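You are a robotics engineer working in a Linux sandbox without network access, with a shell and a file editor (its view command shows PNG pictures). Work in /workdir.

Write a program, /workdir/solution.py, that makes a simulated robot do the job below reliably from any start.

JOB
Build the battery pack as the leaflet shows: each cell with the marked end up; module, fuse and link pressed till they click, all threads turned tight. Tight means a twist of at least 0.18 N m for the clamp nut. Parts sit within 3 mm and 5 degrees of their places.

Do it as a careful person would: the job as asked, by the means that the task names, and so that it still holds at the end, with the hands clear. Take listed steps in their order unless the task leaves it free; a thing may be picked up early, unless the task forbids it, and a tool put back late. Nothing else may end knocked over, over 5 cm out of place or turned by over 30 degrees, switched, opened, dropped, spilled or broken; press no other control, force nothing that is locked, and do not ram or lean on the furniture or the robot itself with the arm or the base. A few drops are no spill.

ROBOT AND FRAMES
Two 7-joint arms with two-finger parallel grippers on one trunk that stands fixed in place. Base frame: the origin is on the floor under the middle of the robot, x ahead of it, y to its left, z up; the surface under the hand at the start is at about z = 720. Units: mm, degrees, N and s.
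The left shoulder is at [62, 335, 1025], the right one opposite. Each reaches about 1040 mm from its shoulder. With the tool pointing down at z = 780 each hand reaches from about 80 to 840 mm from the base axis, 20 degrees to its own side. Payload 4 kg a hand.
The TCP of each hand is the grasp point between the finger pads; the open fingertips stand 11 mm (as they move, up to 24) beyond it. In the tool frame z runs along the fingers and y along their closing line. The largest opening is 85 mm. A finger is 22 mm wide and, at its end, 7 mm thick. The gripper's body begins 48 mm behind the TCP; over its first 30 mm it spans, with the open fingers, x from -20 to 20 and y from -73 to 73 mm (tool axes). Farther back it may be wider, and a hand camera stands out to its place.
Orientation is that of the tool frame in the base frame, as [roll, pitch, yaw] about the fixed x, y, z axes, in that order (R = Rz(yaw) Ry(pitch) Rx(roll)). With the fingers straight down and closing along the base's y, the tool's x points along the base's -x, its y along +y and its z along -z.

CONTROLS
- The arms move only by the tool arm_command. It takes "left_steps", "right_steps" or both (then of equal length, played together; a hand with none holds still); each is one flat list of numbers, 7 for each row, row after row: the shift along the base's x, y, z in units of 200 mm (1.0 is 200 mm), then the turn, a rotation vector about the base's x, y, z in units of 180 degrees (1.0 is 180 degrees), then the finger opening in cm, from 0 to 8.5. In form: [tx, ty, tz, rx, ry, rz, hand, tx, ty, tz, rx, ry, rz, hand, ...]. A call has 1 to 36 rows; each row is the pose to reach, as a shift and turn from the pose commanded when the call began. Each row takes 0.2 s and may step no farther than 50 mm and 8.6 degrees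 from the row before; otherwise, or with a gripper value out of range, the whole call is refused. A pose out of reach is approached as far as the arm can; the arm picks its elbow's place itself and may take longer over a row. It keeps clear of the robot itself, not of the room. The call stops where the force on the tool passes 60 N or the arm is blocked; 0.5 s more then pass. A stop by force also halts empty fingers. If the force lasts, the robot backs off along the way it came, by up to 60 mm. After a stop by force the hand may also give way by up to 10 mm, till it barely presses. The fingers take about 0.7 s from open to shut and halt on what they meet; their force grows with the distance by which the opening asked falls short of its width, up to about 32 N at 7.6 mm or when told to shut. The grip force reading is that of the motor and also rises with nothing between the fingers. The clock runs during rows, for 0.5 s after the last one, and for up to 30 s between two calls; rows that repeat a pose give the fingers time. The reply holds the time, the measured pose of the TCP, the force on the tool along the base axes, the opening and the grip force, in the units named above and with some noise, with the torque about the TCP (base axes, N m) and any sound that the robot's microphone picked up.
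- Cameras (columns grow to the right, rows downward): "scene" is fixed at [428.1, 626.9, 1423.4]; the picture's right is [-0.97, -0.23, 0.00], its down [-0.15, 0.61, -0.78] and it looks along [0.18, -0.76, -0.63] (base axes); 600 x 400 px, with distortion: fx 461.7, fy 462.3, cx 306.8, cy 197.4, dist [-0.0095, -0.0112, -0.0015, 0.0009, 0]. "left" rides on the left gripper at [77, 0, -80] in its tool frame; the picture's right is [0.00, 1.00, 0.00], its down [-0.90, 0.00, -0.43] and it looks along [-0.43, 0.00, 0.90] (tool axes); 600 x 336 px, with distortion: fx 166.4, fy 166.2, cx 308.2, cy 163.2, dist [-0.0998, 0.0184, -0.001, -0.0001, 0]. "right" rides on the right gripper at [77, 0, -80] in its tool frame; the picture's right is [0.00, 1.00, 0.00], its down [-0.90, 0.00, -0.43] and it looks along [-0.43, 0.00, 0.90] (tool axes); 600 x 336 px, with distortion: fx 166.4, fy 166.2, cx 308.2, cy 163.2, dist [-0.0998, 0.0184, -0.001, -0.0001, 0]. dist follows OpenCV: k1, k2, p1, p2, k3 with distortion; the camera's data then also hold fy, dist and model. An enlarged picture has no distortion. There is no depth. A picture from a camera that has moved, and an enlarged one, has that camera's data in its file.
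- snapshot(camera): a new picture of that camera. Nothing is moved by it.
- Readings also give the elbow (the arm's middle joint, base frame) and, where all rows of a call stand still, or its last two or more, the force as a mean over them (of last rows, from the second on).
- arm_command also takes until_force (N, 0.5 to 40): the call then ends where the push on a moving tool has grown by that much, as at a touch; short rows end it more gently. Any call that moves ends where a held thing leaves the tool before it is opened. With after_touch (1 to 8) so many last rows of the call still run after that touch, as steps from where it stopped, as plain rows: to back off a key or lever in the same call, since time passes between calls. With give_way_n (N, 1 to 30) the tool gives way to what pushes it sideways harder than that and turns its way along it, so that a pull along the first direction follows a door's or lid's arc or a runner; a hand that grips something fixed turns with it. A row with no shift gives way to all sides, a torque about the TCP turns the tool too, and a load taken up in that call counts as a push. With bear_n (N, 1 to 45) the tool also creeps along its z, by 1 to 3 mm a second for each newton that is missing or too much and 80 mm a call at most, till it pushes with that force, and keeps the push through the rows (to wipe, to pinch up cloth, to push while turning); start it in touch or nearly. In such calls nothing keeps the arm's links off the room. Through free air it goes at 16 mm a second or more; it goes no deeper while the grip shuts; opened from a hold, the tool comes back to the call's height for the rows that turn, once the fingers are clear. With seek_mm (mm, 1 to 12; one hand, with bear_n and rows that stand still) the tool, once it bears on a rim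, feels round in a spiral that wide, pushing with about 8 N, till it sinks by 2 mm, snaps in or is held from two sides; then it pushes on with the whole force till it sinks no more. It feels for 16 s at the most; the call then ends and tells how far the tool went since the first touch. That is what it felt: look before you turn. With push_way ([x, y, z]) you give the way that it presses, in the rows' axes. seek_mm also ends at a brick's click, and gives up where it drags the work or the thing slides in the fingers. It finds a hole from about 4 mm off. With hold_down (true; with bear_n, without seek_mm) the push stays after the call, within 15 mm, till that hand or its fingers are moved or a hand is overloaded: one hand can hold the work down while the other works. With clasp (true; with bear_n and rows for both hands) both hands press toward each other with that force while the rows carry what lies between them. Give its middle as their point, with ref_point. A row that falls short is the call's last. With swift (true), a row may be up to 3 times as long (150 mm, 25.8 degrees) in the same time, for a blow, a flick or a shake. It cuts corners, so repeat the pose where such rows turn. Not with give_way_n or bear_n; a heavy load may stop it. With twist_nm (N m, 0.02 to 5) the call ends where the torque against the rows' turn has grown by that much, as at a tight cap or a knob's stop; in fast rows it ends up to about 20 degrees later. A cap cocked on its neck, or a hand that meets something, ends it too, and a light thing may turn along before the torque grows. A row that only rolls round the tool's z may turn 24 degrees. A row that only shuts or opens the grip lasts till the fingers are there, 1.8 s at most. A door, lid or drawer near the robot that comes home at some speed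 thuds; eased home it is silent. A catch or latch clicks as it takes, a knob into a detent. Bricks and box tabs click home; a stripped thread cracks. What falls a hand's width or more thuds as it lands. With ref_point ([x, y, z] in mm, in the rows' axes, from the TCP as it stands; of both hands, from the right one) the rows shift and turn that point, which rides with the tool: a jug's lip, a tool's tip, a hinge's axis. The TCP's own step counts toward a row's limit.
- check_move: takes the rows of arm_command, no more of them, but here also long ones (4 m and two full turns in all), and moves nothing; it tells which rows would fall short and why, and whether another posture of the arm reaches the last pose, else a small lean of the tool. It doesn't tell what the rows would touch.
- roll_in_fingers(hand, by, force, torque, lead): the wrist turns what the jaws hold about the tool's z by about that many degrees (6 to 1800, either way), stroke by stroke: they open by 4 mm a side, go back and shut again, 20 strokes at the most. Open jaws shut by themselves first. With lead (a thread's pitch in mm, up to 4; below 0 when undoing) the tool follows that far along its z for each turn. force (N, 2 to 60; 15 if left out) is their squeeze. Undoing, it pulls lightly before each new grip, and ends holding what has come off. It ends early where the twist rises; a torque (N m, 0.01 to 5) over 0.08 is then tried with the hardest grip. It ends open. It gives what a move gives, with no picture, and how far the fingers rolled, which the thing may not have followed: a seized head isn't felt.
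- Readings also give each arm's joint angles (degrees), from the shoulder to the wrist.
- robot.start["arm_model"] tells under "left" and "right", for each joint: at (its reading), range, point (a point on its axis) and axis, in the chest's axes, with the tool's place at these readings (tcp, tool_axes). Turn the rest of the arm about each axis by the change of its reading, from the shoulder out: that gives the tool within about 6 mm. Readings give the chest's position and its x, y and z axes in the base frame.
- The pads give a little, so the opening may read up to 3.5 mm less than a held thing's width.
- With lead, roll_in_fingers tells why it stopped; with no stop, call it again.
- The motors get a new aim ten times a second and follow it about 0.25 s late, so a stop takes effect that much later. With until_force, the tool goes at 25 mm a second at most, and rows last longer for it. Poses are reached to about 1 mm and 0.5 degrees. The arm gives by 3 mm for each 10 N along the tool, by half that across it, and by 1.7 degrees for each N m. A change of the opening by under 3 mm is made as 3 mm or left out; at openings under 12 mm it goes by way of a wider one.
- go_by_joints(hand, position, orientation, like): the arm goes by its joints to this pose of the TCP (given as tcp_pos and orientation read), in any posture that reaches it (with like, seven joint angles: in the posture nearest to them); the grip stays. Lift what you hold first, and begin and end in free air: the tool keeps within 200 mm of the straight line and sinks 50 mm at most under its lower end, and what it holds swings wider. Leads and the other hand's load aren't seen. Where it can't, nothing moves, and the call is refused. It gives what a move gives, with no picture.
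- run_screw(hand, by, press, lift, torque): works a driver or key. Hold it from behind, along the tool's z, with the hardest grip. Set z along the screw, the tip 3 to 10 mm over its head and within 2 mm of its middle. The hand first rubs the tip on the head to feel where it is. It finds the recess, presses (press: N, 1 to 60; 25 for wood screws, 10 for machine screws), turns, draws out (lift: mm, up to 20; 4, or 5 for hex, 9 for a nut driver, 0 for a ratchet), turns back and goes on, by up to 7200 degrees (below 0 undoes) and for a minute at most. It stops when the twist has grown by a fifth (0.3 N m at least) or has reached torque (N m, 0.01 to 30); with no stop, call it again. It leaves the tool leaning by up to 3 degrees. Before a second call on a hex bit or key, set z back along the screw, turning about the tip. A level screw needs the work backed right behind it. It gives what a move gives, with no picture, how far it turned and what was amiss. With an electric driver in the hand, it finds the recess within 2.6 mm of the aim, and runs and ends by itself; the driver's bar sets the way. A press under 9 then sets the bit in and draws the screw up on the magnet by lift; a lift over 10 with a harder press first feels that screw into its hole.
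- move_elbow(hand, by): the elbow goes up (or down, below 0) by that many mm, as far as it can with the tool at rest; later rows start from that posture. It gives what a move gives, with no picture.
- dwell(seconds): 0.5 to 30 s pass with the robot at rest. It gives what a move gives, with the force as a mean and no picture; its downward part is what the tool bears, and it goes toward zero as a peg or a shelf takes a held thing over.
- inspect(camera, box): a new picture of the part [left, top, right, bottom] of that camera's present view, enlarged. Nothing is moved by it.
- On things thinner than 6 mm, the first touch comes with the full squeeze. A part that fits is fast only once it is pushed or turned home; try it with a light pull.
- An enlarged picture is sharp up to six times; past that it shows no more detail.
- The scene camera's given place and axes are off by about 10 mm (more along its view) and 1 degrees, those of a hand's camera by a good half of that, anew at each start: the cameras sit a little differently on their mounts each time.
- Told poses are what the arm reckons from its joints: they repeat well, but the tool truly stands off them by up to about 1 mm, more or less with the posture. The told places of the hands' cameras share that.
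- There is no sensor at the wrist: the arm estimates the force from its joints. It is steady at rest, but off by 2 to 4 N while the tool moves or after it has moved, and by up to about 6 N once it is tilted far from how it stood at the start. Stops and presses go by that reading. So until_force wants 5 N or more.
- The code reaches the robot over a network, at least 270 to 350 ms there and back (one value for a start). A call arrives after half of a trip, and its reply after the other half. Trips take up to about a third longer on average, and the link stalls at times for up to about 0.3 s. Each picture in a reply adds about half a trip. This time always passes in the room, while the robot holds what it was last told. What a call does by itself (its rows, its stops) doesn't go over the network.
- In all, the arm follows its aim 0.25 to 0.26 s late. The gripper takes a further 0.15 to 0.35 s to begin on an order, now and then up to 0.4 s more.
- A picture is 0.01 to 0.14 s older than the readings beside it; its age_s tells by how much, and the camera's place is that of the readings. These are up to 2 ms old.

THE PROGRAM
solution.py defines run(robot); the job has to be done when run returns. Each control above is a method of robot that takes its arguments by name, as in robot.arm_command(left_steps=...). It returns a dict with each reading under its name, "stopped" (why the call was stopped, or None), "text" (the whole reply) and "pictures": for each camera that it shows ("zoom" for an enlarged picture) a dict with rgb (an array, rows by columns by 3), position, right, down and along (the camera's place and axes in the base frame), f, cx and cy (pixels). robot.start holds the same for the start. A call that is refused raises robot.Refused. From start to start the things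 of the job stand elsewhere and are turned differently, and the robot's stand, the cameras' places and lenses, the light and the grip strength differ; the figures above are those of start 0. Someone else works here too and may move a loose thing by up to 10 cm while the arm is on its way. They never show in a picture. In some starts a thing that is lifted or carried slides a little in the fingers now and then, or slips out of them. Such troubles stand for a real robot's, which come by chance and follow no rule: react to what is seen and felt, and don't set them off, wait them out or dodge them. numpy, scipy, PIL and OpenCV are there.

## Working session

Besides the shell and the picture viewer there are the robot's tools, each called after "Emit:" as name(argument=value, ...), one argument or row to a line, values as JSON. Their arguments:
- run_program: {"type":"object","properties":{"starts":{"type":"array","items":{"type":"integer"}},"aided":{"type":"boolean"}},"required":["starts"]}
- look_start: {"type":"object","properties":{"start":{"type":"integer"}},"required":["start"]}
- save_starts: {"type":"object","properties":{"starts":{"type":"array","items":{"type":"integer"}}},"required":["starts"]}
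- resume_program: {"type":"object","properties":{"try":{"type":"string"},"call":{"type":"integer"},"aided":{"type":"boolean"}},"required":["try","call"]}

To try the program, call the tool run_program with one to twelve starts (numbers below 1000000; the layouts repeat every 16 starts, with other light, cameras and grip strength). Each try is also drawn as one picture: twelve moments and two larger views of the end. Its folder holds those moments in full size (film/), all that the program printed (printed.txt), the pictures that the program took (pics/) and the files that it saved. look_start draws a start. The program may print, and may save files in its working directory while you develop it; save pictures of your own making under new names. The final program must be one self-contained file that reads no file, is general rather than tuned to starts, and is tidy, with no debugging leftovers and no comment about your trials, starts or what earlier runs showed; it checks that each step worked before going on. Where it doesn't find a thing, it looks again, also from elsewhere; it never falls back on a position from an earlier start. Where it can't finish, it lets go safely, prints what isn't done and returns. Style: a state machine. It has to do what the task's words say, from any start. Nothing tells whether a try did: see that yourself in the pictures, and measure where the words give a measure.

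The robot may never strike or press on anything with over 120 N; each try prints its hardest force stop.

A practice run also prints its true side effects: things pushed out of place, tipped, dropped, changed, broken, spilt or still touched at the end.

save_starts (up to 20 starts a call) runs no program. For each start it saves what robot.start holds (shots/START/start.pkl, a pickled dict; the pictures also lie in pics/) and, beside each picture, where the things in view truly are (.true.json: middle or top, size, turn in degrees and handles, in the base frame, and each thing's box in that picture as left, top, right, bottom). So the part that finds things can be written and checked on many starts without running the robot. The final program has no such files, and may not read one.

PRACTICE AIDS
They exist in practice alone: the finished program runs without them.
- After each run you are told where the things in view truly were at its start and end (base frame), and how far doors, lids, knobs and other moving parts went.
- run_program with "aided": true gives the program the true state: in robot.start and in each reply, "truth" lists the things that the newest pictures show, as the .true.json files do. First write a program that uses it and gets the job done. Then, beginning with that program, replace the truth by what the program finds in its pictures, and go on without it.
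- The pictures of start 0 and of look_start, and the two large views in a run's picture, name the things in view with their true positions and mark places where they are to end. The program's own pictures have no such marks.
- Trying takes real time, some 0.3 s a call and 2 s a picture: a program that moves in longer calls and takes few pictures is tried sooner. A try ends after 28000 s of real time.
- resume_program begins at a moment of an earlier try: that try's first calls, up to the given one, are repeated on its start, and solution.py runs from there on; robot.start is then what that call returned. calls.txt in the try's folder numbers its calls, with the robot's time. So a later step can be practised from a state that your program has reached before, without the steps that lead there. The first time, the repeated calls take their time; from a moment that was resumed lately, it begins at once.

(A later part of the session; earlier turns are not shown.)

```bash
cd /workdir; cat src/c_vision.py src/c_zbench.py
```

```text
# ---------------------------------------------------------------- finding things in pictures

def likeness(kind, views, turn, places, most=400):
    """How well the part, so turned, fits the views at each of these places: about 1 at best."""
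    points, normals, codes = kind.spots
    points, normals, halo, halo_normals = (apply(turn, each) for each in (points, normals, *kind.halo))
    chosen = sample(np.flatnonzero((points[:, 2] > kind.buried) & (normals[:, 2] > -0.9)), most)
    points, normals, codes = points[chosen], normals[chosen], codes[chosen]
    halo, halo_normals = sample(halo, most // 2), sample(halo_normals, most // 2)
    groups = 1.0 * (codes[:, None] == np.unique(codes))
    credit, seen = np.zeros((2, len(places), groups.shape[1]))
    spill, around = np.zeros((2, len(places)))
    for view in views:
        shown = view.shows(places, margin=np.ptp(points, axis=0).max() / 2)
        toward = unit(view.pose[:3, 3] - places[shown])
        colours = view.colour_at(view.project(places[shown, None] + points))
        weights = np.maximum(toward @ normals.T - 0.15, 0) * (colours != HIDDEN)
        credit[shown] += (weights * ((colours == codes) - 0.5 * (colours == COLOUR_CODE["mat"]))) @ groups
        seen[shown] += weights @ groups
        colours = view.colour_at(view.project(places[shown, None] + halo))
        weights = (np.abs(toward @ halo_normals.T) < 0.5) & (colours != HIDDEN)
        spill[shown] += (weights & (colours == COLOUR_CODE[kind.colour])).sum(axis=1)
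        around[shown] += weights.sum(axis=1)
    shares = np.sqrt(seen)
    return dot(shares, credit / (seen + 0.5)) / (shares.sum(axis=1) + 0.1) - 0.8 * spill / (around + 1)


def likeness_at(kind, views, pose):
    return likeness(kind, views, shifted(pose, -pose[:3, 3]), pose[None, :3, 3])[0]


def coloured_places(colour, views, places, margin):
    """Those places near which the colour shows in a fair share of the views."""
    votes, voters = np.zeros((2, len(places)))
    offsets = grid([-margin, 0, margin], [-margin, 0, margin], [0])
    for view in views:
        shown = np.flatnonzero(view.shows(places))
        colours = view.colour_at(view.project(places[shown, None] + offsets))
        votes[shown] += (colours == COLOUR_CODE[colour]).any(axis=1)
        voters[shown] += (colours != HIDDEN).all(axis=1)
    return places[votes > 0.45 * voters]


def search(kind, views, area, rests, most=1):
    """The likeliest poses, well apart, with their likeness. A rest is a height with the turns to try there."""
    found = []
    for height, turns in rests:
        places = coloured_places(kind.colour, views, np.c_[area, np.full(len(area), height)], 0.42 * kind.size[0])
        rough = sample(places, 20000 // len(turns))
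        if len(places):
            scores = np.array([likeness(kind, views, turn, rough, 50) for turn in turns])
            leads = np.argsort(-scores, axis=None)[:15 + 6 * most]
            for which in np.unique(leads // len(rough)):
                near = cKDTree(rough[leads[leads // len(rough) == which] % len(rough)]).query(places)[0] < 14
                found += [(score, shifted(turns[which], place))
                          for score, place in zip(likeness(kind, views, turns[which], places[near]), places[near])]
    best = []
    for score, pose in sorted(found, key=lambda entry: -entry[0]):
        if len(best) < most and all(norm(pose[:2, 3] - other[:2, 3]) > 17 for _, other in best):
            best.append((score, pose))
    return best


def outline_points(kind, solid, pose, view):
    """Points where a vivid colour ends on the outline of one solid of a part.

    Returns the points, the directions out of that colour in the picture, and the colour's codes.
    """
    pixels = view.project(apply(pose, solid.corners))
    starts = cv2.convexHull(pixels.astype(np.float32), returnPoints=False).ravel()
    ends = np.roll(starts, -1)
    sides = pixels[ends] - pixels[starts]
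    lengths = np.r_[0, np.cumsum(norm(solid.corners[ends] - solid.corners[starts], axis=1))]
    along = spaced(0.4, lengths[-1] - 0.4, max(lengths[-1] / 160, 1.2))
    side = np.searchsorted(lengths, along) - 1
    share = ((along - lengths[side]) / np.diff(lengths)[side])[:, None]
    points = solid.corners[starts[side]] * (1 - share) + solid.corners[ends[side]] * share
    outward = unit(sides[side, ::-1] * [1, -1])
    outward *= np.sign(dot(outward, pixels[starts[side]] - pixels.mean(axis=0)))[:, None]
    camera = inv(pose) @ view.pose
    eye, aside = camera[:3, 3], 0.4 * outward @ camera[:3, :2].T
    inner, outer = kind.colours_along(eye, np.vstack([points - aside, points + aside]) - eye).reshape(2, -1)
    keep = (inner == COLOUR_CODE[solid.colour]) & (outer != inner)
    if COLOUR_CODE[solid.colour] not in VIVID:
        inner, outward, keep = outer, -outward, keep & np.isin(outer, VIVID)
    return apply(pose, points[keep]), outward[keep], inner[keep]


def outlines(kind, views, pose):
    """Each view that has any of the part's outline, with the points, directions and colours of that."""
    found = []
    for view in views:
        pieces = [outline_points(kind, solid, pose, view) for solid in kind.solids if solid.colour]
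        found.append((view, *map(np.concatenate, zip(*pieces))))
    return [outline for outline in found if len(outline[1])]


def find_edges(view, points, outward, codes, reach):
    """Where its colour ends, within reach of each outline point.

    Returns the points that could be seen, the normals of the planes from the camera through their
    edges, and which of them had an edge.
    """
    scale = view.f / norm(points.mean(axis=0) - view.pose[:3, 3])
    band = int(np.clip(round(scale), 2, 5))
    offsets = np.arange(-int(reach * scale) - 2 * band, int(reach * scale) + 2 * band + 1)
    centres = view.project(points)
    colours = view.colour_at(centres[:, None] + offsets[:, None] * outward[:, None])
    sums = [np.cumsum(mask, axis=1) for mask in (colours == codes[:, None], colours == HIDDEN)]
    inner, middle, outer = sums[0][:, :-2 * band], sums[0][:, band:-band], sums[0][:, 2 * band:]
    fall = (2 * middle - inner - outer) / band * (sums[1][:, 2 * band:] == sums[1][:, :-2 * band])
    cuts = offsets[band:-band] + 0.5
    best = np.argmax(fall - 0.3 * np.abs(cuts) / cuts[-1], axis=1)
    edges = centres + cuts[best, None] * outward
    profile = view.rgb_at(edges[:, None] + np.linspace(-2.5, 2.5, 11)[:, None] * outward[:, None])
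    contrast = profile[:, :1] - profile[:, -1:]
    inside = np.clip(dot(profile - profile[:, -1:], contrast) / (dot(contrast, contrast) + 1), 0, 1)
    edges += (inside.sum(axis=1) / 2 - 2.75)[:, None] * outward
    planes = unit(np.c_[outward, -dot(outward, edges - view.centre) / view.f] @ view.pose[:3, :3].T)
    found = fall.max(axis=1) > 0.7
    seen = found | (view.colour_at(centres) != HIDDEN)
    return points[seen], planes[seen], found[seen]


def snap_outline(kind, views, guess, spread):
    """Of many poses spread round the guess, the one with most of its outline near an edge of its colour."""
    pose, best = guess, np.zeros(6)
    for narrowing, band in ((1.0, 1.3), (0.35, 0.9), (0.12, 0.6)):
        tries = np.vstack([best, best + narrowing * np.random.default_rng(0).normal(size=(1200, 6))])
        steps, found = (tries - best) @ spread, outlines(kind, views, pose)
        every = 1 + sum(len(outline[1]) for outline in found) // 300
        hits = [np.zeros((len(steps), 1))]
        for view, *outline in found:
            points, outward, codes = (each[::every] for each in outline)
            pixels = view.project(points + steps[:, None, :3] + np.cross(np.radians(steps[:, None, 3:]), points - pose[:3, 3]))
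            across = outward * max(band * view.f / norm(pose[:3, 3] - view.pose[:3, 3]), 1.5)
            inner, outer = view.colour_at(pixels - across), view.colour_at(pixels + across)
            hits.append((inner == codes) & (outer != codes) & (outer != HIDDEN))
        winner = np.argmax(np.hstack(hits).mean(axis=1) - 0.012 * dot(tries, tries))
        pose, best = stepped(pose, steps[winner]), tries[winner]
    return pose


def fit_outline(kind, views, guess, play, axes=np.eye(3), reach=2.0):
    """Moves the part till its outlines lie on the edges in the views.

    play tells how far the guess may be off, along and about the given axes. Returns the pose and the
    share of the visible outline that lies on an edge.
    """
    spread = np.kron(np.eye(2), axes.T) * np.array(play, float)[:, None]
    pose, prior, share = snap_outline(kind, views, guess, spread), inv(spread).T, 0.0
    for reach in np.maximum(reach * np.array([1, 1, 0.6, 0.35, 0.2]), 1.2):
        rows = [np.zeros((0, 8))]
        for view, *outline in outlines(kind, views, pose):
            points, planes, found = find_edges(view, *outline, reach)
            levers = np.radians(np.cross(points - pose[:3, 3], planes))
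            rows.append(np.c_[planes, levers, dot(planes, view.pose[:3, 3] - points), found])
        rows = np.vstack(rows)
        slopes, gaps = rows[rows[:, 7] > 0, :6], rows[rows[:, 7] > 0, 6]
        if len(gaps) < 8:
            return pose, 0.0
        step, moved = np.zeros(6), step_between(guess, pose)
        for width in reach * np.array([0.8, 0.4, 0.25]):
            weights = np.sqrt(160 * len(views) / max(len(gaps), 60) / (1 + ((gaps - slopes @ step) / width) ** 2))
            step = np.linalg.lstsq(np.vstack([slopes * weights[:, None], prior]),
                                   np.r_[gaps * weights, -prior @ moved], rcond=None)[0]
        pose, share = stepped(pose, step), np.sum(np.abs(gaps - slopes @ step) < 0.8) / len(rows)
    return pose, share


def pin_contrast(kind, views, pose):
    """How clearly a part's pins stand out from what lies beside them: 0 to 1."""
    contrasts = [np.zeros(1)]
    for view, pin in itertools.product(views, kind.solids[1:] if kind.pins else []):
        aside = np.ptp(pin.outline[:, 1]) / 2 + 1.8
        points = grid([0], pin.outline[:, 1].mean() + [-aside, 0, aside], spaced(pin.bottom + 2.5, pin.top - 2, 1))
        eye = apply(inv(pose), view.pose[:3, 3])
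        hidden = kind.solids[0].entry(eye, points - eye) < 1
        pixels = view.project(apply(pose, points))
        seen = ~(hidden | (view.colour_at(pixels) == HIDDEN)).reshape(3, -1).any(axis=0)
        left, middle, right = view.rgb_at(pixels.reshape(3, -1, 2))
        contrasts.append(np.sqrt(np.maximum(dot(middle - left, middle - right), 0))[seen])
    return min(np.concatenate(contrasts).mean() / 60, 1)


def fit_part(kind, views, guess, play, reach=2.0):
    """Fits a lying part and finds which way round it lies. Returns its pose, likeness and share of outline."""
    pose, share = fit_outline(kind, views, guess, play, reach=reach)
    if len(kind.lookalikes) > 1:
        pose = max((pose @ turn for turn in kind.lookalikes),
                   key=lambda pose: likeness_at(kind, views, pose) + pin_contrast(kind, views, pose))
    return pose, likeness_at(kind, views, pose), share


# ---------------------------------------------------------------- the cradle's label

LABEL_HEIGHT = TABLE + PLATE
LABEL_CORNERS = grid([-14, 14], [-104, 104], [0, 22])
MARKS = [(slot % 2 == 1, pose) for slot, y in enumerate(SLOT_Y)
         for pose in (frame(0, y, 0), frame(8.1, y, 13.8, pitch=-90))]
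MARK_CORNERS = np.vstack([apply(pose, grid([-6, 6], [-12, 12], [0])) for _, pose in MARKS])
ROW_BOX = np.array([[(8.5, -116, 0), (36, 116, 70)]])
FINGERTIPS = np.array([(11, 46.7, 8.6), (11, -46.7, 8.6)])
ROUND_FINGERTIPS = grid([11], [-68, 68], [-28, 28])
FINE = 0.25     # spacing of the samples in which marks are looked for


def readable_marks(camera, tool, boxes):
    """How much of the label shows past the boxes from this tool pose in the cradle's frame: 0 to 8."""
    eye = tool @ camera.on_tool
    local = apply(inv(eye), MARK_CORNERS)
    clear = (np.all(np.abs(local[:, :2]) < (1.2, 0.85) * local[:, 2:], axis=1)
             & ~crosses(boxes, camera.on_tool[:3, 3], apply(inv(tool), MARK_CORNERS))
             & ~crosses(ROW_BOX, eye[:3, 3], MARK_CORNERS))
    facing = [angle(eye[:3, 3] - pose[:3, 3], pose[:3, 2]) < 60 for _, pose in MARKS]
    return (clear.reshape(-1, 4).all(axis=1) & facing).reshape(-1, 2).any(axis=1).sum()


def summit(profile):
    """Where a profile peaks, in samples from its middle; NaN if it does so at one of its ends."""
    at = np.argmax(profile)
    if not 0 < at < len(profile) - 1:
        return np.nan
    low, top, high = profile[at - 1:at + 2]
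    return at - (len(profile) - 1) / 2 + (low - high) / (2 * (low - 2 * top + high) - 1e-9)


def flat_patch(length, width):
    """Points that cover a rectangle, as rows and columns."""
    x, y = np.meshgrid(spaced(-length / 2, length / 2, FINE), spaced(-width / 2, width / 2, FINE), indexing="ij")
    return np.stack([x, y, 0 * x], -1)


def read_marks(view, cradle):
    """The middles of the label's plus and minus marks: in the cradle's frame and in the picture."""
    patch, mark_patch = flat_patch(27, 36), flat_patch(14, 23)
    u, v = np.abs(mark_patch[..., 0]), np.abs(mark_patch[..., 1])
    minus = (v < 4) & (u < 1) | (v > 10.7) | (u > 6.2)
    found = []
    for plus, mark in MARKS:
        pose = cradle @ mark
        sight, covered = view.pose[:3, 3] - pose[:3, 3], view.colour_at(view.project(apply(pose, mark_patch[::8, ::8])))
        if angle(sight, pose[:3, 2]) > 68 or np.any(covered == HIDDEN):
            continue
        shape = (minus | plus & (v < 1) & (u < 4.3)).astype(np.float32)
        shape = cv2.GaussianBlur(shape, (0, 0), 0.8 * norm(sight) / view.f / FINE)
        match = cv2.matchTemplate(view.rgb_at(view.project(apply(pose, patch))).min(axis=2), shape, cv2.TM_CCOEFF_NORMED)
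        shift = FINE * np.array([summit(match.max(axis=1)), summit(match.max(axis=0)), 0])
        if match.max() > 0.6 and np.isfinite(shift).all():
            found.append(np.r_[mark[:3, 3], view.project(apply(pose, shift))])
    return np.reshape(found, (-1, 5))


def read_fingertips(views):
    """The tips of the light stripes on the open pads: in the tool frame and in the first of the views."""
    def colours(tip, patch):
        return np.array([view.rgb_at(view.project(apply(view.tool @ frame(*tip, pitch=-90), patch))) for view in views])

    stripe, asides, changes = (np.abs(flat_patch(1, 9)[:1, :, 1]) < 3.1).astype(np.float32), [], []
    for tip in FINGERTIPS:
        flanks = np.minimum(colours(tip, flat_patch(12, 21) - (17, 0, 0)).min(axis=3).mean(axis=(0, 1)), 110)
        asides.append(FINE * summit(cv2.matchTemplate(flanks[None], stripe, cv2.TM_CCOEFF_NORMED)[0]))
        ends = colours(tip, flat_patch(17, 3) + (0, np.nan_to_num(asides[-1]), 0)).mean(axis=2)
        changes.append(norm(ends[:, 3:] - ends[:, :-3], axis=2).max(axis=0))
    first = np.argmax(np.max(changes, axis=0) > 0.4 * np.max(changes))
    near = np.abs(np.arange(len(changes[0])) - first - 2) < 7
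    steps = np.array([(0, aside, FINE * summit(change * near)) for aside, change in zip(asides, changes)])
    if not np.isfinite(steps).all():
        raise Setback("the fingertips could not be made out")
    return np.c_[FINGERTIPS, views[0].project(apply(views[0].tool, FINGERTIPS + steps))]


def sight_label(view, near):
    """Looks for the label round this pose. Returns the cradle's rough pose and the marks, or None."""
    area = near[:2, 3] + grid(spaced(-21, 21, 3), spaced(-21, 21, 3))
    turns = [frame(yaw=heading(near) + turn) for turn in spaced(-6, 6, 2)]
    found = [pose for score, pose in search(CRADLE, [view], area, [(near[2, 3], turns)]) if score > 0.35]
    found += [snap_outline(CRADLE, [view], pose, np.diag([3, 4, 0, 0, 0, 1.5])) for pose in found]
    marks, pose = max(((read_marks(view, pose), pose) for pose in [near] + found), key=lambda pair: len(pair[0]))
    if len(marks) < 3:
        return None
    pose = fit_label(view, marks, pose, rise=10)
    marks = read_marks(view, pose)
    return (pose, marks) if len(marks) >= 4 and np.ptp(marks[:, 1]) > 70 else None


def misses(view, pose, marks):
    """How far the marks of a thing at this pose lie from where they were read, in units of their accuracy."""
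    points = apply(pose, marks[:, :3])
    scale = norm(view.pose[:3, 3] - points, axis=1)[:, None] / view.f
    return ((view.project(points) - marks[:, 3:]) * scale).ravel() / 0.08


def fit_label(view, marks, guess, rise=0.7):
    """The cradle's pose from the marks in one view; rise tells how far the guess may be off in height."""
    def residuals(x):
        return np.r_[misses(view, frame(*x[:3], yaw=x[3]), marks), (x[2] - guess[2, 3]) / rise]

    x = least_squares(residuals, np.r_[guess[:3, 3], heading(guess)], loss="soft_l1").x
    return frame(*x[:3], yaw=x[3])


def fit_camera(camera, sightings, guess, tip_views=()):
    """Corrects the camera's place by views of the label, in each of which the arm is a little off, and of the
    fingertips. Returns the cradle's pose."""
    tips = read_fingertips(tip_views) if tip_views else None
    spread = np.repeat([8, 0.5] + [0.6, 0.1] * len(sightings), 3)

    def residuals(x):
        pose, steps = frame(*x[:3], yaw=x[3]), x[4:].reshape(-1, 6)
        camera.correction = stepped(np.eye(4), steps[0])
        seen = [misses(view, stepped(pose, step), marks) for (view, marks), step in zip(sightings, steps[1:])]
        seen += [misses(view, view.tool, tips) for view in tip_views[:1]]
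        return np.r_[np.concatenate(seen), (x[2] - LABEL_HEIGHT) / 0.7, x[4:] / spread]

    start = np.r_[guess[:2, 3], LABEL_HEIGHT, heading(guess), step_between(np.eye(4), camera.correction)]
    x = least_squares(residuals, np.r_[start, np.zeros(6 * len(sightings))], loss="soft_l1").x
    left = np.abs(residuals(x))
    if np.median(left) > 2 or left[-len(spread):].max() > 6:
        raise Setback("the views of the label do not agree")
    return frame(*x[:3], yaw=x[3])


# ---------------------------------------------------------------- the bench and what lies on it

@dataclass(eq=False)
class Part:
    kind: Kind
    pose: np.ndarray

    @property
    def points(self):
        return apply(self.pose, self.kind.points)


def count_colours(views, points, *groups):
    """For each group of colours, in how many views each point shows one of them."""
    colours = np.array([np.where(view.shows(points), view.colour_at(view.project(points)), HIDDEN) for view in views])
    return [np.isin(colours, [COLOUR_CODE[name] for name in group]).sum(axis=0) for group in groups]


class Bench:
    """The blue mat, the boards that stand behind it, and the wooden things on and beside it."""

    def __init__(self, views, cradle):
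        xs, ys = spaced(380, 920, 4), spaced(-760, 680, 4)
        floor = grid(xs, ys, [TABLE])
        blue, other = count_colours(views, floor, ["mat"], ["pale", "green"])
        mask = cv2.morphologyEx((blue > other).reshape(len(xs), -1).astype(np.uint8), cv2.MORPH_OPEN, np.ones((3, 3)))
        _, patches, sizes, _ = cv2.connectedComponentsWithStats(mask)
        self.mat = floor[(sizes[patches.ravel(), cv2.CC_STAT_AREA] > 250) & (mask.ravel() > 0)]
        if len(self.mat) < 1500:
            raise Setback("the mat was not seen")
        middle, sides, turn = cv2.minAreaRect(self.mat[:, :2].astype(np.float32))
        self.pose = frame(*middle, TABLE, yaw=(turn + 45) % 90 - 45)
        self.half = np.sort(sides) / 2 + 2
        boards = grid([self.half[0] + 18], spaced(-700, 700, 8), spaced(0, 280, 8))
        boards[:, 0] += np.minimum(0.3 * boards[:, 2], 32)
        self.boards, self.wood = apply(self.pose, boards), self.wooden_things(views, cradle)

    def area(self, gap, front, back, left, right):
        """Points all over the mat and these margins round it."""
        across, along = self.half
        points = grid(spaced(-across - front, across + back, gap), spaced(-along - right, along + left, gap), [0])
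        return apply(self.pose, points)[:, :2]

    def wooden_things(self, views, cradle):
        """Fills the room that looks wooden from all sides; only beside the mat is any of it tall."""
        columns, layers = self.area(2.5, 20, 10, 20, 170), []
        columns = columns[cKDTree(cradle.points[:, :2]).query(columns)[0] > 4]
        beside = apply(inv(self.pose), np.c_[columns, np.zeros(len(columns))])[:, 1] < -self.half[1] - 10
        for height in (4, 12.5, 19, 29, 42, 56, 70, 85, 100):
            points = np.c_[columns, np.full(len(columns), TABLE + height)]
            wood, blue, other = count_colours(views, points, ["wood"], ["mat"],
                                              ["green", "pale", "red", "yellow", "orange"])
            solid = (wood > 1 + 4 * blue + np.where(beside, 3, 0.7) * other) & (beside | (height < 35))
            solid[solid] = cKDTree(columns[solid]).query_ball_point(columns[solid], 6, return_length=True) > 5
            columns, beside = columns[solid], beside[solid]
            layers.append(points[solid])
        return np.vstack(layers)

    def carve(self, view):
        """Drops the supposed wood through which a close view sees something blue."""
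        self.wood = self.wood[count_colours([view], self.wood, ["mat", "blue"])[0] == 0]


def level_play(kind, pose, shift, turn):
    """Play along the table and about the vertical, unless such a turn would not show."""
    return [shift, shift, 0.1, 0.05, 0.05, turn if kind.period or abs(pose[2, 2]) < 0.98 else 0.05]


def resting_play(kind, pose):
    """How far a lying part may be from where the search has it; only some parts are found leaning."""
    return [6, 6, 3, 8, 8, 8] if any(pitch % 90 for pitch, _ in kind.rests) else level_play(kind, pose, 6, 8)


def settled(kind, pose):
    """The pose of a small part, set exactly into one of its rests if it is nearly so."""
    for pitch, height in [] if kind.long else kind.rests:
        rest = frame(*pose[:2, 3], TABLE + height, pitch=pitch, yaw=heading(pose @ frame(yaw=90)) - 90)
        step = step_between(pose, rest)
        if abs(step[2]) < 3 and norm(step[3:]) < (5 if pitch % 90 else 10):
            return rest
    return pose


def find_loose(kind, views, bench, known, most, thorough=False):
    """Up to so many parts of a kind that are none of the known ones, with their scores, the likeliest first.

    A thorough search also covers the table beside the mat and the ways in which a fallen part lies.
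    """
    beside = 110 * thorough
    area = bench.area(5 if kind.long else 3, 15, -25 if kind.long else 5, 15 + beside,
                      0 if kind.colour == "green" else 130 + beside)
    taken = [part.points[:, :2] for part in known if part.kind in (CRADLE, kind)]
    area = area[cKDTree(np.vstack(taken)).query(area)[0] > 6]
    guesses = []
    for rests, count in [(kind.rests, most + 4)] + [(kind.falls, 3)] * thorough:
        guesses += search(kind, views, area, [(TABLE + height, kind.turns(pitch)) for pitch, height in rests], count)
    fits = []
    for _, guess in guesses:
        pose, score, share = fit_part(kind, views, guess, resting_play(kind, guess), reach=12 if kind.long else 5)
        if score > 0.28 and share > 0.1:
            oddness = abs(pose[2, 2] ** 2 - np.cos(np.radians(kind.rests[0][0])) ** 2)
            fits.append((score + share - 0.2 * oddness, pose))
    found = []
    for score, pose in sorted(fits, key=lambda fit: -fit[0]):
        if all(norm(pose[:2, 3] - other.pose[:2, 3]) > 17 for _, other in found):
            found.append((score, Part(kind, pose)))
    return found
```

```bash
cd /workdir; cat src/d_hand.py src/e_plan.py
```

```text
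# ---------------------------------------------------------------- one arm with its gripper and camera

UPPER_ARM, FOREARM, WRIST_TO_TCP = 420.8, 314.4, 309.5
LONGEST_REACH = 727.0
ELBOW_SWINGS = np.arange(0.0, 61.0, 10.0)
ROW_SHIFT, ROW_TURN, MOST_ROWS = 45.0, 8.0, 36


def swing_and_twist(pose):
    """The tool's tilt from straight down as a rotation vector, and its turn about its own axis."""
    tilt = unit(np.cross(-UP, pose[:3, 2])) * angle(-UP, pose[:3, 2])
    upright = stepped(pose, np.r_[0, 0, 0, -tilt])
    return tilt, heading(upright) + 180


class Hand:
    def __init__(self, robot, name):
        self.robot, self.name = robot, name
        self.side = 1 if name == "left" else -1
        self.shoulder = np.array([62.0, 335.0 * self.side, 1025.0])
        self.reply = robot.start
        self.aim = self.told_pose
        self.opening = min(self.width, 85.0)
        self.camera = Camera(robot.start["pictures"][name], self.aim)
        self.calibrated = False
        self.clicks = 0         # how many of its moves have ended with a click heard
        self.shunned = []       # tool poses at which something went wrong

    def reading(self, key):
        return self.reply[f"{self.name}_{key}"]

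    @property
    def told_pose(self):
        return frame(*self.reading("tcp_pos"), *self.reading("orientation"))

    @property
    def pose(self):
        return shifted(self.told_pose, UP * self.camera.rise)

    @property
    def width(self):
        return self.reading("width")

    # -- what the arm can reach

    def wrist_joints(self, poses):
        """Reach, and joints 5 to 7 for each swing of the elbow, at each of these tool poses."""
        along, closing = poses[:, None, :3, 2], poses[:, None, :3, 1]
        arm = poses[:, None, :3, 3] - WRIST_TO_TCP * along - self.shoulder
        reach = norm(arm, axis=-1, keepdims=True)
        way, length = arm / reach, np.clip(reach, 150, UPPER_ARM + FOREARM - 1)
        outward = self.side * unit(np.cross(UP, way))
        swings = np.radians(ELBOW_SWINGS)[:, None]
        aside = np.cos(swings) * self.side * np.cross(way, outward) + np.sin(swings) * outward
        ahead = (length ** 2 + UPPER_ARM ** 2 - FOREARM ** 2) / (2 * length)
        elbow = ahead * way + np.sqrt(UPPER_ARM ** 2 - ahead ** 2) * aside
        forearm = unit(length * way - elbow)
        hinge = unit(np.cross(forearm, along))
        return (reach[:, 0, 0], angle_about(forearm, unit(np.cross(elbow, forearm)), hinge),
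                angle(forearm, along), self.side * angle_about(along, hinge, -closing))

    def strain(self, poses, unwound=False):
        """How awkward each pose is for the arm: 0 is easy, 1 is near a limit, over 4 out of reach."""
        reach, fifth, sixth, seventh = self.wrist_joints(np.asarray(poses))
        if unwound:
            seventh = np.unwrap(seventh, period=360, axis=0)
            seventh += 360 * np.round((self.reading("joint angles")[6] - seventh[0]) / 360)
        wrist = (excess(np.abs(fifth), 80, 40) + excess(-sixth, -40, 12) + excess(sixth, 100, 7)
                 + excess(np.abs(seventh), 140, 15) + (ELBOW_SWINGS / 80) ** 2)
        stretch = excess(reach, 560, 250) + excess(reach, 690, 30) + excess(reach, 722, 3) + excess(-reach, -330, 35)
        return wrist.min(axis=1) + stretch + excess(-self.side * np.asarray(poses)[:, 1, 3], 90, 130)

    def misgivings(self, poses):
        """A penalty for each pose that is like one at which something went wrong."""
        return sum(0.8 * ((norm(poses[:, :3, 3] - bad[:3, 3], axis=1) < 10) & (dot(poses[:, :3, 0], bad[:3, 0]) > 0.94))
                   for bad in self.shunned)

    def within_reach(self, pose, most=LONGEST_REACH - 10):
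        """The pose, drawn toward the shoulder at its height as far as the reach demands."""
        arm = pose[:3, 3] - WRIST_TO_TCP * pose[:3, 2] - self.shoulder
        over = norm(arm[:2]) - np.sqrt(max(most ** 2 - arm[2] ** 2, 1))
        return shifted(pose, -max(over, 0) * unit(arm * [1, 1, 0]))

    def can_follow(self, poses):
        every = int(np.ceil(len(poses) / MOST_ROWS))
        reply = self.robot.check_move(**self.rows(poses[::-every][::-1]))
        return "fall short" not in reply["text"]

    # -- moving

    def rows(self, poses):
        rows, last = [], np.zeros(3)
        for pose in poses:
            shift, turn = np.split(step_between(self.aim, pose), 2)
            last = min(turn, turn - 360 * unit(turn), key=lambda turn: norm(turn - last))
            rows += [*shift / 200, *last / 180, self.opening / 10]
        return {f"{self.name}_steps": [float(value) for value in rows]}

    def follow(self, poses, **options):
        """Plays the poses as rows. Returns why the arm stopped, or None."""
        for first in range(0, len(poses), MOST_ROWS):
            part = poses[first:first + MOST_ROWS]
            self.reply = self.robot.arm_command(**self.rows(part), **options)
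            self.clicks += bool(re.search("heard:.*(click|snap)", self.reply["text"]))
            self.aim = part[-1]
            if self.reply["stopped"] or "bear_n" in options or norm(self.pose[:3, 3] - self.aim[:3, 3]) > 4:
                self.aim = self.pose
            if self.reply["stopped"]:
                return self.reply["stopped"]
        return None

    def use(self, control, **arguments):
        self.reply = getattr(self.robot, control)(hand=self.name, **arguments)
        self.aim = self.pose

    @staticmethod
    def line(start, goal, shift=ROW_SHIFT):
        step = step_between(start, goal)
        count = max(1, int(np.ceil(max(norm(step[:3]) / shift, norm(step[3:]) / ROW_TURN))))
        return [stepped(start, step * (row + 1) / count) for row in range(count)]

    def play(self, poses):
        stopped = self.follow(poses)
        if stopped:
            raise Setback(f"the {self.name} arm was held up: {stopped}")

    def move(self, goal, shift=ROW_SHIFT):
        """A straight move through free air."""
        self.play(self.line(self.aim, goal, shift))

    def lift(self, height):
        self.move(self.within_reach(shifted(self.aim, UP * height), LONGEST_REACH), 8)

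    def feel(self, goal, force=8, shift=4.5):
        """A slow straight move that ends at a touch. Tells whether there was one."""
        return bool(self.follow(self.line(self.aim, goal, shift), until_force=force))

    def bear(self, force, seconds, **options):
        """Pushes straight down with this force."""
        return self.follow([self.aim] * round(seconds * 5), bear_n=force, push_way=[0, 0, -1], **options)

    def set_opening(self, opening):
        self.opening = float(np.clip(opening, 0, 85))
        self.follow([self.aim])

    def routes(self, goal, floor, load):
        """Paths to the goal on which gripper and load cross above the floor, the easiest first."""
        points = np.vstack([box_corners(gripper_boxes(max(self.opening, self.width))), load])
        tilt, twist = swing_and_twist(self.aim)
        last_tilt, last_twist = swing_and_twist(goal)
        turn = (last_twist - twist + 180) % 360 - 180
        step, found = goal[:3, 3] - self.aim[:3, 3], []
        for turn in (turn, turn - np.copysign(360, turn)):
            count = int(np.ceil(max(norm(step) / 40, np.hypot(turn, norm(last_tilt - tilt)) / 7.5, 1)))
            path = [self.aim]
            for share in np.linspace(0, 1, count + 1):
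                pose = pointing(self.aim[:3, 3] + share * step, twist + share * turn)
                pose = stepped(pose, np.r_[0, 0, 0, tilt + share * (last_tilt - tilt)])
                pose = shifted(pose, UP * max(floor - apply(pose, points)[:, 2].min(), 0))
                path += self.line(path[-1], self.within_reach(pose, LONGEST_REACH), 30 if share == 0 else ROW_SHIFT)
            path += self.line(path[-1], goal, 20)
            found.append((self.strain(path, unwound=True).max() + count / 30, path[1:]))
        return [path for _, path in sorted(found, key=lambda route: route[0])]

    def travel(self, goal, floor, load=NO_LOAD):
        """Goes up, across and down to the goal; by way of home if the arm's posture allows no other route."""
        path = next(filter(self.can_follow, self.routes(goal, floor, load)), None)
        if not path:
            self.back_off()
            self.go_home()
            path = next(filter(self.can_follow, self.routes(goal, floor, load)), None)
        if not path:
            self.shunned.append(goal)
            raise Setback(f"the {self.name} arm has no way to {goal[:3, 3].round()}")
        self.play(path + [goal] * 2)

    def back_off(self):
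        """Goes up and toward the robot, well clear of the bench."""
        x, _, z = self.aim[:3, 3]
        self.move(self.within_reach(shifted(self.aim, UP * max(900 - z, 0))), 20)
        self.move(self.within_reach(shifted(self.aim, (min(520 - x, 0), 0, max(1000 - self.aim[2, 3], 0)))))

    def go_home(self):
        self.use("go_by_joints", position=[480, 330 * self.side, 1040], orientation=[180, 0, 180 + 40 * self.side],
                 like=[-15, 30, -20, 80, 10, 75, 120])

    # -- looking

    def viewpoint(self, target, yaw, lean, height, aside=10.0):
        """Tool pose at this height from which the target lies that many degrees off the camera's axis."""
        pose = pointing((0, 0, height), yaw, lean)
        eye = pose @ self.camera.on_tool
        sight = (eye @ frame(roll=aside))[:3, 2]
        spot = eye[:3, 3] + sight * (target[2] - eye[2, 3]) / sight[2]
        return self.within_reach(shifted(pose, target - spot))

    def look(self, points=None):
        """An enlarged picture that takes in these points, or all that the fingers leave free."""
        box = [100, 0, 500, 225] if points is None else self.camera.box_round(self.pose, points)
        picture = self.robot.inspect(camera=self.name, box=[float(edge) for edge in box])["pictures"]["zoom"]
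        return View(picture, self.camera, self.width)



# ---------------------------------------------------------------- where the parts go and how they can be held

@dataclass(eq=False)
class Seat:
    name: str
    kind: Kind
    pose: np.ndarray        # in the cradle's frame
    entry: float            # the part first meets the pack this far above its seat
    catch: float = 0.0      # and needs a firm push from this height on
    side: int = 0           # of the hand that has to fill it, if it matters
    filled: bool = False
    fast: bool = False      # whether its part has been pressed home or turned tight

    @property
    def done(self):
        return self.filled and (self.fast or self.kind in (CELL, CLAMP, STRIP))


def leaflet():
    """The seats in the leaflet's order; those of the nuts are where their threads begin."""
    cells = [Seat(f"cell {8 - slot} ({'plus' if slot % 2 else 'minus'} up)", CELL,
                  frame(ROW_X, SLOT_Y[slot], 32.3, pitch=0 if slot % 2 else 180), 24)
             for slot in (7, 5, 3, 1, 6, 4, 2, 0)]
    return cells + [Seat("clamp", CLAMP, frame(ROW_X, 0, 68.2), 13.3),
                    Seat("contact strip", STRIP, frame(ROW_X, 0, 70.3), 10.3),
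                    Seat("right nut", NUT, frame(ROW_X, POSTS[0], 85.7), 3.2, side=-1),
                    Seat("left nut", NUT, frame(ROW_X, POSTS[1], 85.7), 3.2, side=1),
                    Seat("guard module", MODULE, frame(-25, 60, 9.5), 6.6, catch=3.7),
                    Seat("fuse", FUSE, frame(-25, -12, 22), 11, catch=5),
                    Seat("link", LINK, frame(-25, -75, 22.2), 10, catch=3.5)]


@dataclass(eq=False)
class Grip:
    tool: np.ndarray        # in the part's frame
    width: float
    cost: float
    lean: float


def grips(width, lowest, depth, yaws, leans, cost=0.0, side=np.eye(4)):
    """Grips from above whose pads reach down to the lowest point and overlap the part by the depth."""
    pad = grid(spaced(-11, 11, 1), [0], tip_length(width) - spaced(0, 37, 1))
    found = []
    for yaw, lean in itertools.product(yaws, leans):
        points = apply(pointing((0, 0, 0), yaw, lean), pad)
        floor = points[:, 2].min()
        middle = points[points[:, 2] < floor + depth].mean(axis=0)
        tool = pointing(np.subtract(lowest, [middle[0], middle[1], floor]), yaw, lean)
        found.append(Grip(side @ tool, width, cost + (lean / 60) ** 2, lean))
    return found


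SPOT = Kind("spot to press on", [], period=0)
LEANS = (0, -15, 15, -30, 30, -45, 45)
LYING = frame(pitch=-90)
GRIPS = {
    CELL: [grip for end in (frame(), frame(pitch=180)) for grip in (
        grips(18.4, (0, 0, 8.5), 24, [0], LEANS, side=end) + grips(18.4, (0, 0, 16.5), 16, [0], LEANS, 0.8, end)
        + grips(18.4, (19, 0, -6.5), 16, [0, 180], [0], 2, end @ LYING))],
    CLAMP: [grip for y in (0, -25, 25, -50, 50, -75, 75) for grip in grips(26.5, (0, y, -10.5), 10.5, [90], LEANS, (y / 55) ** 2)],
    STRIP: grips(15, (0, 0, 2), 10, [0], LEANS) + grips(20, (0, 0, 2), 10, [90], LEANS, 0.3),
    NUT: grips(25, (0, 0, -6), 11, [0], LEANS),
    MODULE: [grip for x in (0, -4, 4) for grip in grips(24, (x, -6, 2.5), 6.5, [0, 180], LEANS, abs(x) / 4)]
    + grips(17, (0, -6, 2.5), 6.5, [90, 270], LEANS, 0.3),
    FUSE: grips(29, (1.5, 0, -2.6), 7, [0, 180], (0, -20, 20, -35, 35, -45, 45, -55, 55, -62, 62), side=LYING),
    LINK: grips(22, (1.5, 0, -4), 10, [0, 180], (0, -20, 20, -35, 35, -45, 45, -55, 55, -62, 62), side=LYING),
    CRADLE: grips(36, (-25, -12, 2.5), 10, [0], (0, 15, 30, 45)),
    SPOT: grips(0, (0, 0, 0), 1, [0], (0, -15, 15, -30, 30)),
}

TOO_COSTLY = 7.0
PICK_STROKE, RELEASE_STROKE = 9.0, 6.0
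HOVER = 60.0


@dataclass
class Hold:
    """A hand holding a part that stands at a pose."""
    hand: Hand
    grip: Grip
    pose: np.ndarray
    cost: float

    @property
    def tool(self):
        return self.pose @ self.grip.tool


@dataclass
class Move:
    """A part's way from where it lies to a seat, or else to a free spot on the mat."""
    part: Part
    pick: Hold
    place: Hold
    cost: float
    seat: Seat = None
    within: np.ndarray = None   # the part's pose in that seat, in the cradle's frame
    meeting: tuple = None       # the holds of the giving and the taking hand in a handover
    retreat: bool = False       # whether it only empties the hand after a setback


def cheapest(options):
    return min((option for option in options if option), key=lambda option: option.cost, default=None)


class Planner:
    """Chooses hands and grips for one kind of part among the given obstacles."""

    def __init__(self, hands, kind, obstacles):
        self.hands, self.kind, self.obstacles = hands, kind, obstacles
        self.tree = cKDTree(obstacles[:, :2])

    def crowding(self, tool, width, stroke):
        """A penalty for the little room that the gripper has here and on its way down."""
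        boxes = gripper_boxes(width + stroke, stroke)
        corners = apply(tool, box_corners(boxes))
        if corners[:, 2].min() < TABLE + 1:
            return np.inf
        near = self.obstacles[np.all((self.obstacles > corners.min(axis=0) - 6) & (self.obstacles < corners.max(axis=0) + 6), axis=1)]
        near, room = apply(inv(tool), near), 6.0
        for lift in (0, 12, 28, 55):
            points = near - lift * tool[2, :3]
            room = min(room, box_distance(boxes, points[np.all(np.abs(points - (25, 0, -140)) < (85, 82, 175), axis=1)]))
            if room < 0.8:
                return np.inf
        return excess(-room, -6, 3.3)

    def hold(self, hand, grip, poses, stroke, lift=HOVER):
        """The easiest of these poses at which the hand can have the part in this grip, or None."""
        tools = poses @ grip.tool
        upward = tools.copy()
        upward[:, 2, 3] += lift
        costs = (np.maximum(hand.strain(tools), hand.strain(upward)) + hand.misgivings(tools)
                 + excess(angle(tools[:, :3, 2], -UP), 58, 4) + (tools[:, 2, 1] / 0.45) ** 2)
        best = Hold(hand, grip, None, TOO_COSTLY)
        for which in np.argsort(costs):
            if costs[which] < best.cost - 0.05:
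                cost = costs[which] + self.crowding(tools[which], grip.width, stroke)
                best = min(best, Hold(hand, grip, poses[which], cost), key=lambda hold: hold.cost)
        return best if best.pose is not None else None

    def holds(self, pose, stroke, like=None, lift=HOVER):
        """The ways to hold the part at a pose, the easiest first; like limits them to some hands and grips."""
        pairs = [(hold.hand, hold.grip) for hold in like] if like is not None else itertools.product(self.hands, GRIPS[self.kind])
        found = [self.hold(hand, grip, pose @ self.kind.spins, stroke, lift) for hand, grip in pairs]
        return sorted(filter(None, found), key=lambda hold: hold.cost + hold.grip.cost)

    def places(self, pose, side):
        """The ways to hold the part in its seat; a nut has to be turned by the upright tool of its side."""
        if self.kind is NUT:
            return [hold for hold in self.holds(pose, PICK_STROKE, lift=14) if hold.grip.lean == 0 and hold.hand.side == side]
        return self.holds(pose, RELEASE_STROKE)

    @staticmethod
    def direct(part, picks, places):
        return cheapest(Move(part, pick, place, pick.cost + place.cost + pick.grip.cost) for pick in picks for place in places
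                        if pick.hand is place.hand and pick.grip is place.grip)

    def handed_over(self, part, picks, places):
        """One hand picks a cell up and the other takes it by the free end."""
        pairs = [Move(part, pick, place, 3 + pick.cost + pick.grip.cost + place.cost + place.grip.cost)
                 for pick in picks for place in places
                 if pick.hand is not place.hand and pick.grip.tool[2, 3] * place.grip.tool[2, 3] < 0]
        for move in sorted(pairs, key=lambda move: move.cost)[:12]:
            move.meeting = meet(move.pick, move.place)
            if move.meeting:
                return move
        return None

    def free_poses(self, bench, pitch, height, most=10):
        """Poses on the mat with room all round, within easy reach."""
        spots = bench.area(15, -25, -70, -25, -25)
        poses = [frame(*spot, TABLE + height, pitch=pitch, yaw=yaw) for spot in spots for yaw in (0, -25, 25)[:1 + 2 * self.kind.long]]
        spine = grid([0], spaced(-112, 112, 8) if self.kind.long else [0], [0])
        room = np.array([self.tree.query(apply(pose, spine)[:, :2])[0].min() for pose in poses])
        inside = np.array([np.all(np.abs(apply(inv(bench.pose) @ pose, spine)[:, :2]) < bench.half - 10) for pose in poses])
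        merit = np.minimum(room, 55) - 0.05 * np.array([norm(pose[:2, 3] - (560, 0)) for pose in poses])
        chosen = []
        for which in np.argsort(-merit):
            if inside[which] and room[which] > 24 and all(norm(poses[which][:2, 3] - other[:2, 3]) > 50 for other in chosen):
                chosen.append(poses[which])
        yaws = [0] if self.kind.long or not self.kind.period else range(0, 360, 30)
        return [stepped(pose, [0, 0, 0, 0, 0, yaw]) for pose in chosen[:most] for yaw in yaws]

    def staged(self, part, picks, stages, places=None):
        """Puts the part down at that stage from which it gets to its seat most easily."""
        moves = []
        for stage in stages:
            onward = self.direct(part, self.holds(stage, PICK_STROKE, places[:6]), places) if places else None
            move = (onward or not places) and self.direct(part, picks, self.holds(stage, PICK_STROKE, picks[:6]))
            if move:
                move.cost += 2 + (onward.cost if onward else 0)
                moves.append(move)
        return cheapest(moves)


def meet(pick, place):
    """Where in the air two hands can both hold a cell, or None."""
    giver_above = np.sign(pick.grip.tool[2, 3]) * pick.hand.side
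    found = []
    for x, tilt, yaw in itertools.product((440, 500), (-30, -15, 0, 15, 30), (-20, 0, 20)):
        poses = frame(x, 0, 930, roll=tilt - 90 * giver_above, yaw=yaw) @ CELL.spins
        pair = []
        for hold in (pick, place):
            tools = poses @ hold.grip.tool
            lowest = (tools @ np.c_[box_corners(gripper_boxes(30)), np.ones(128)].T)[:, 2].min(axis=1)
            costs = hold.hand.strain(tools) + excess(-lowest, -860, 10) + excess(tools[:, 2, 2], -0.3, 0.4)
            pair.append(Hold(hold.hand, hold.grip, poses[np.argmin(costs)], costs.min()))
        found.append(pair)
    for giver, taker in sorted(found, key=lambda pair: pair[0].cost + pair[1].cost):
        boxes = gripper_boxes(20 + PICK_STROKE, PICK_STROKE)
        skin = np.vstack([grid(*[spaced(low, high, 8) for low, high in box.T]) for box in boxes])
        if giver.cost + taker.cost < 3 and box_distance(boxes, apply(inv(giver.tool) @ taker.tool, skin)) > 6:
            return giver, taker
    return None
```

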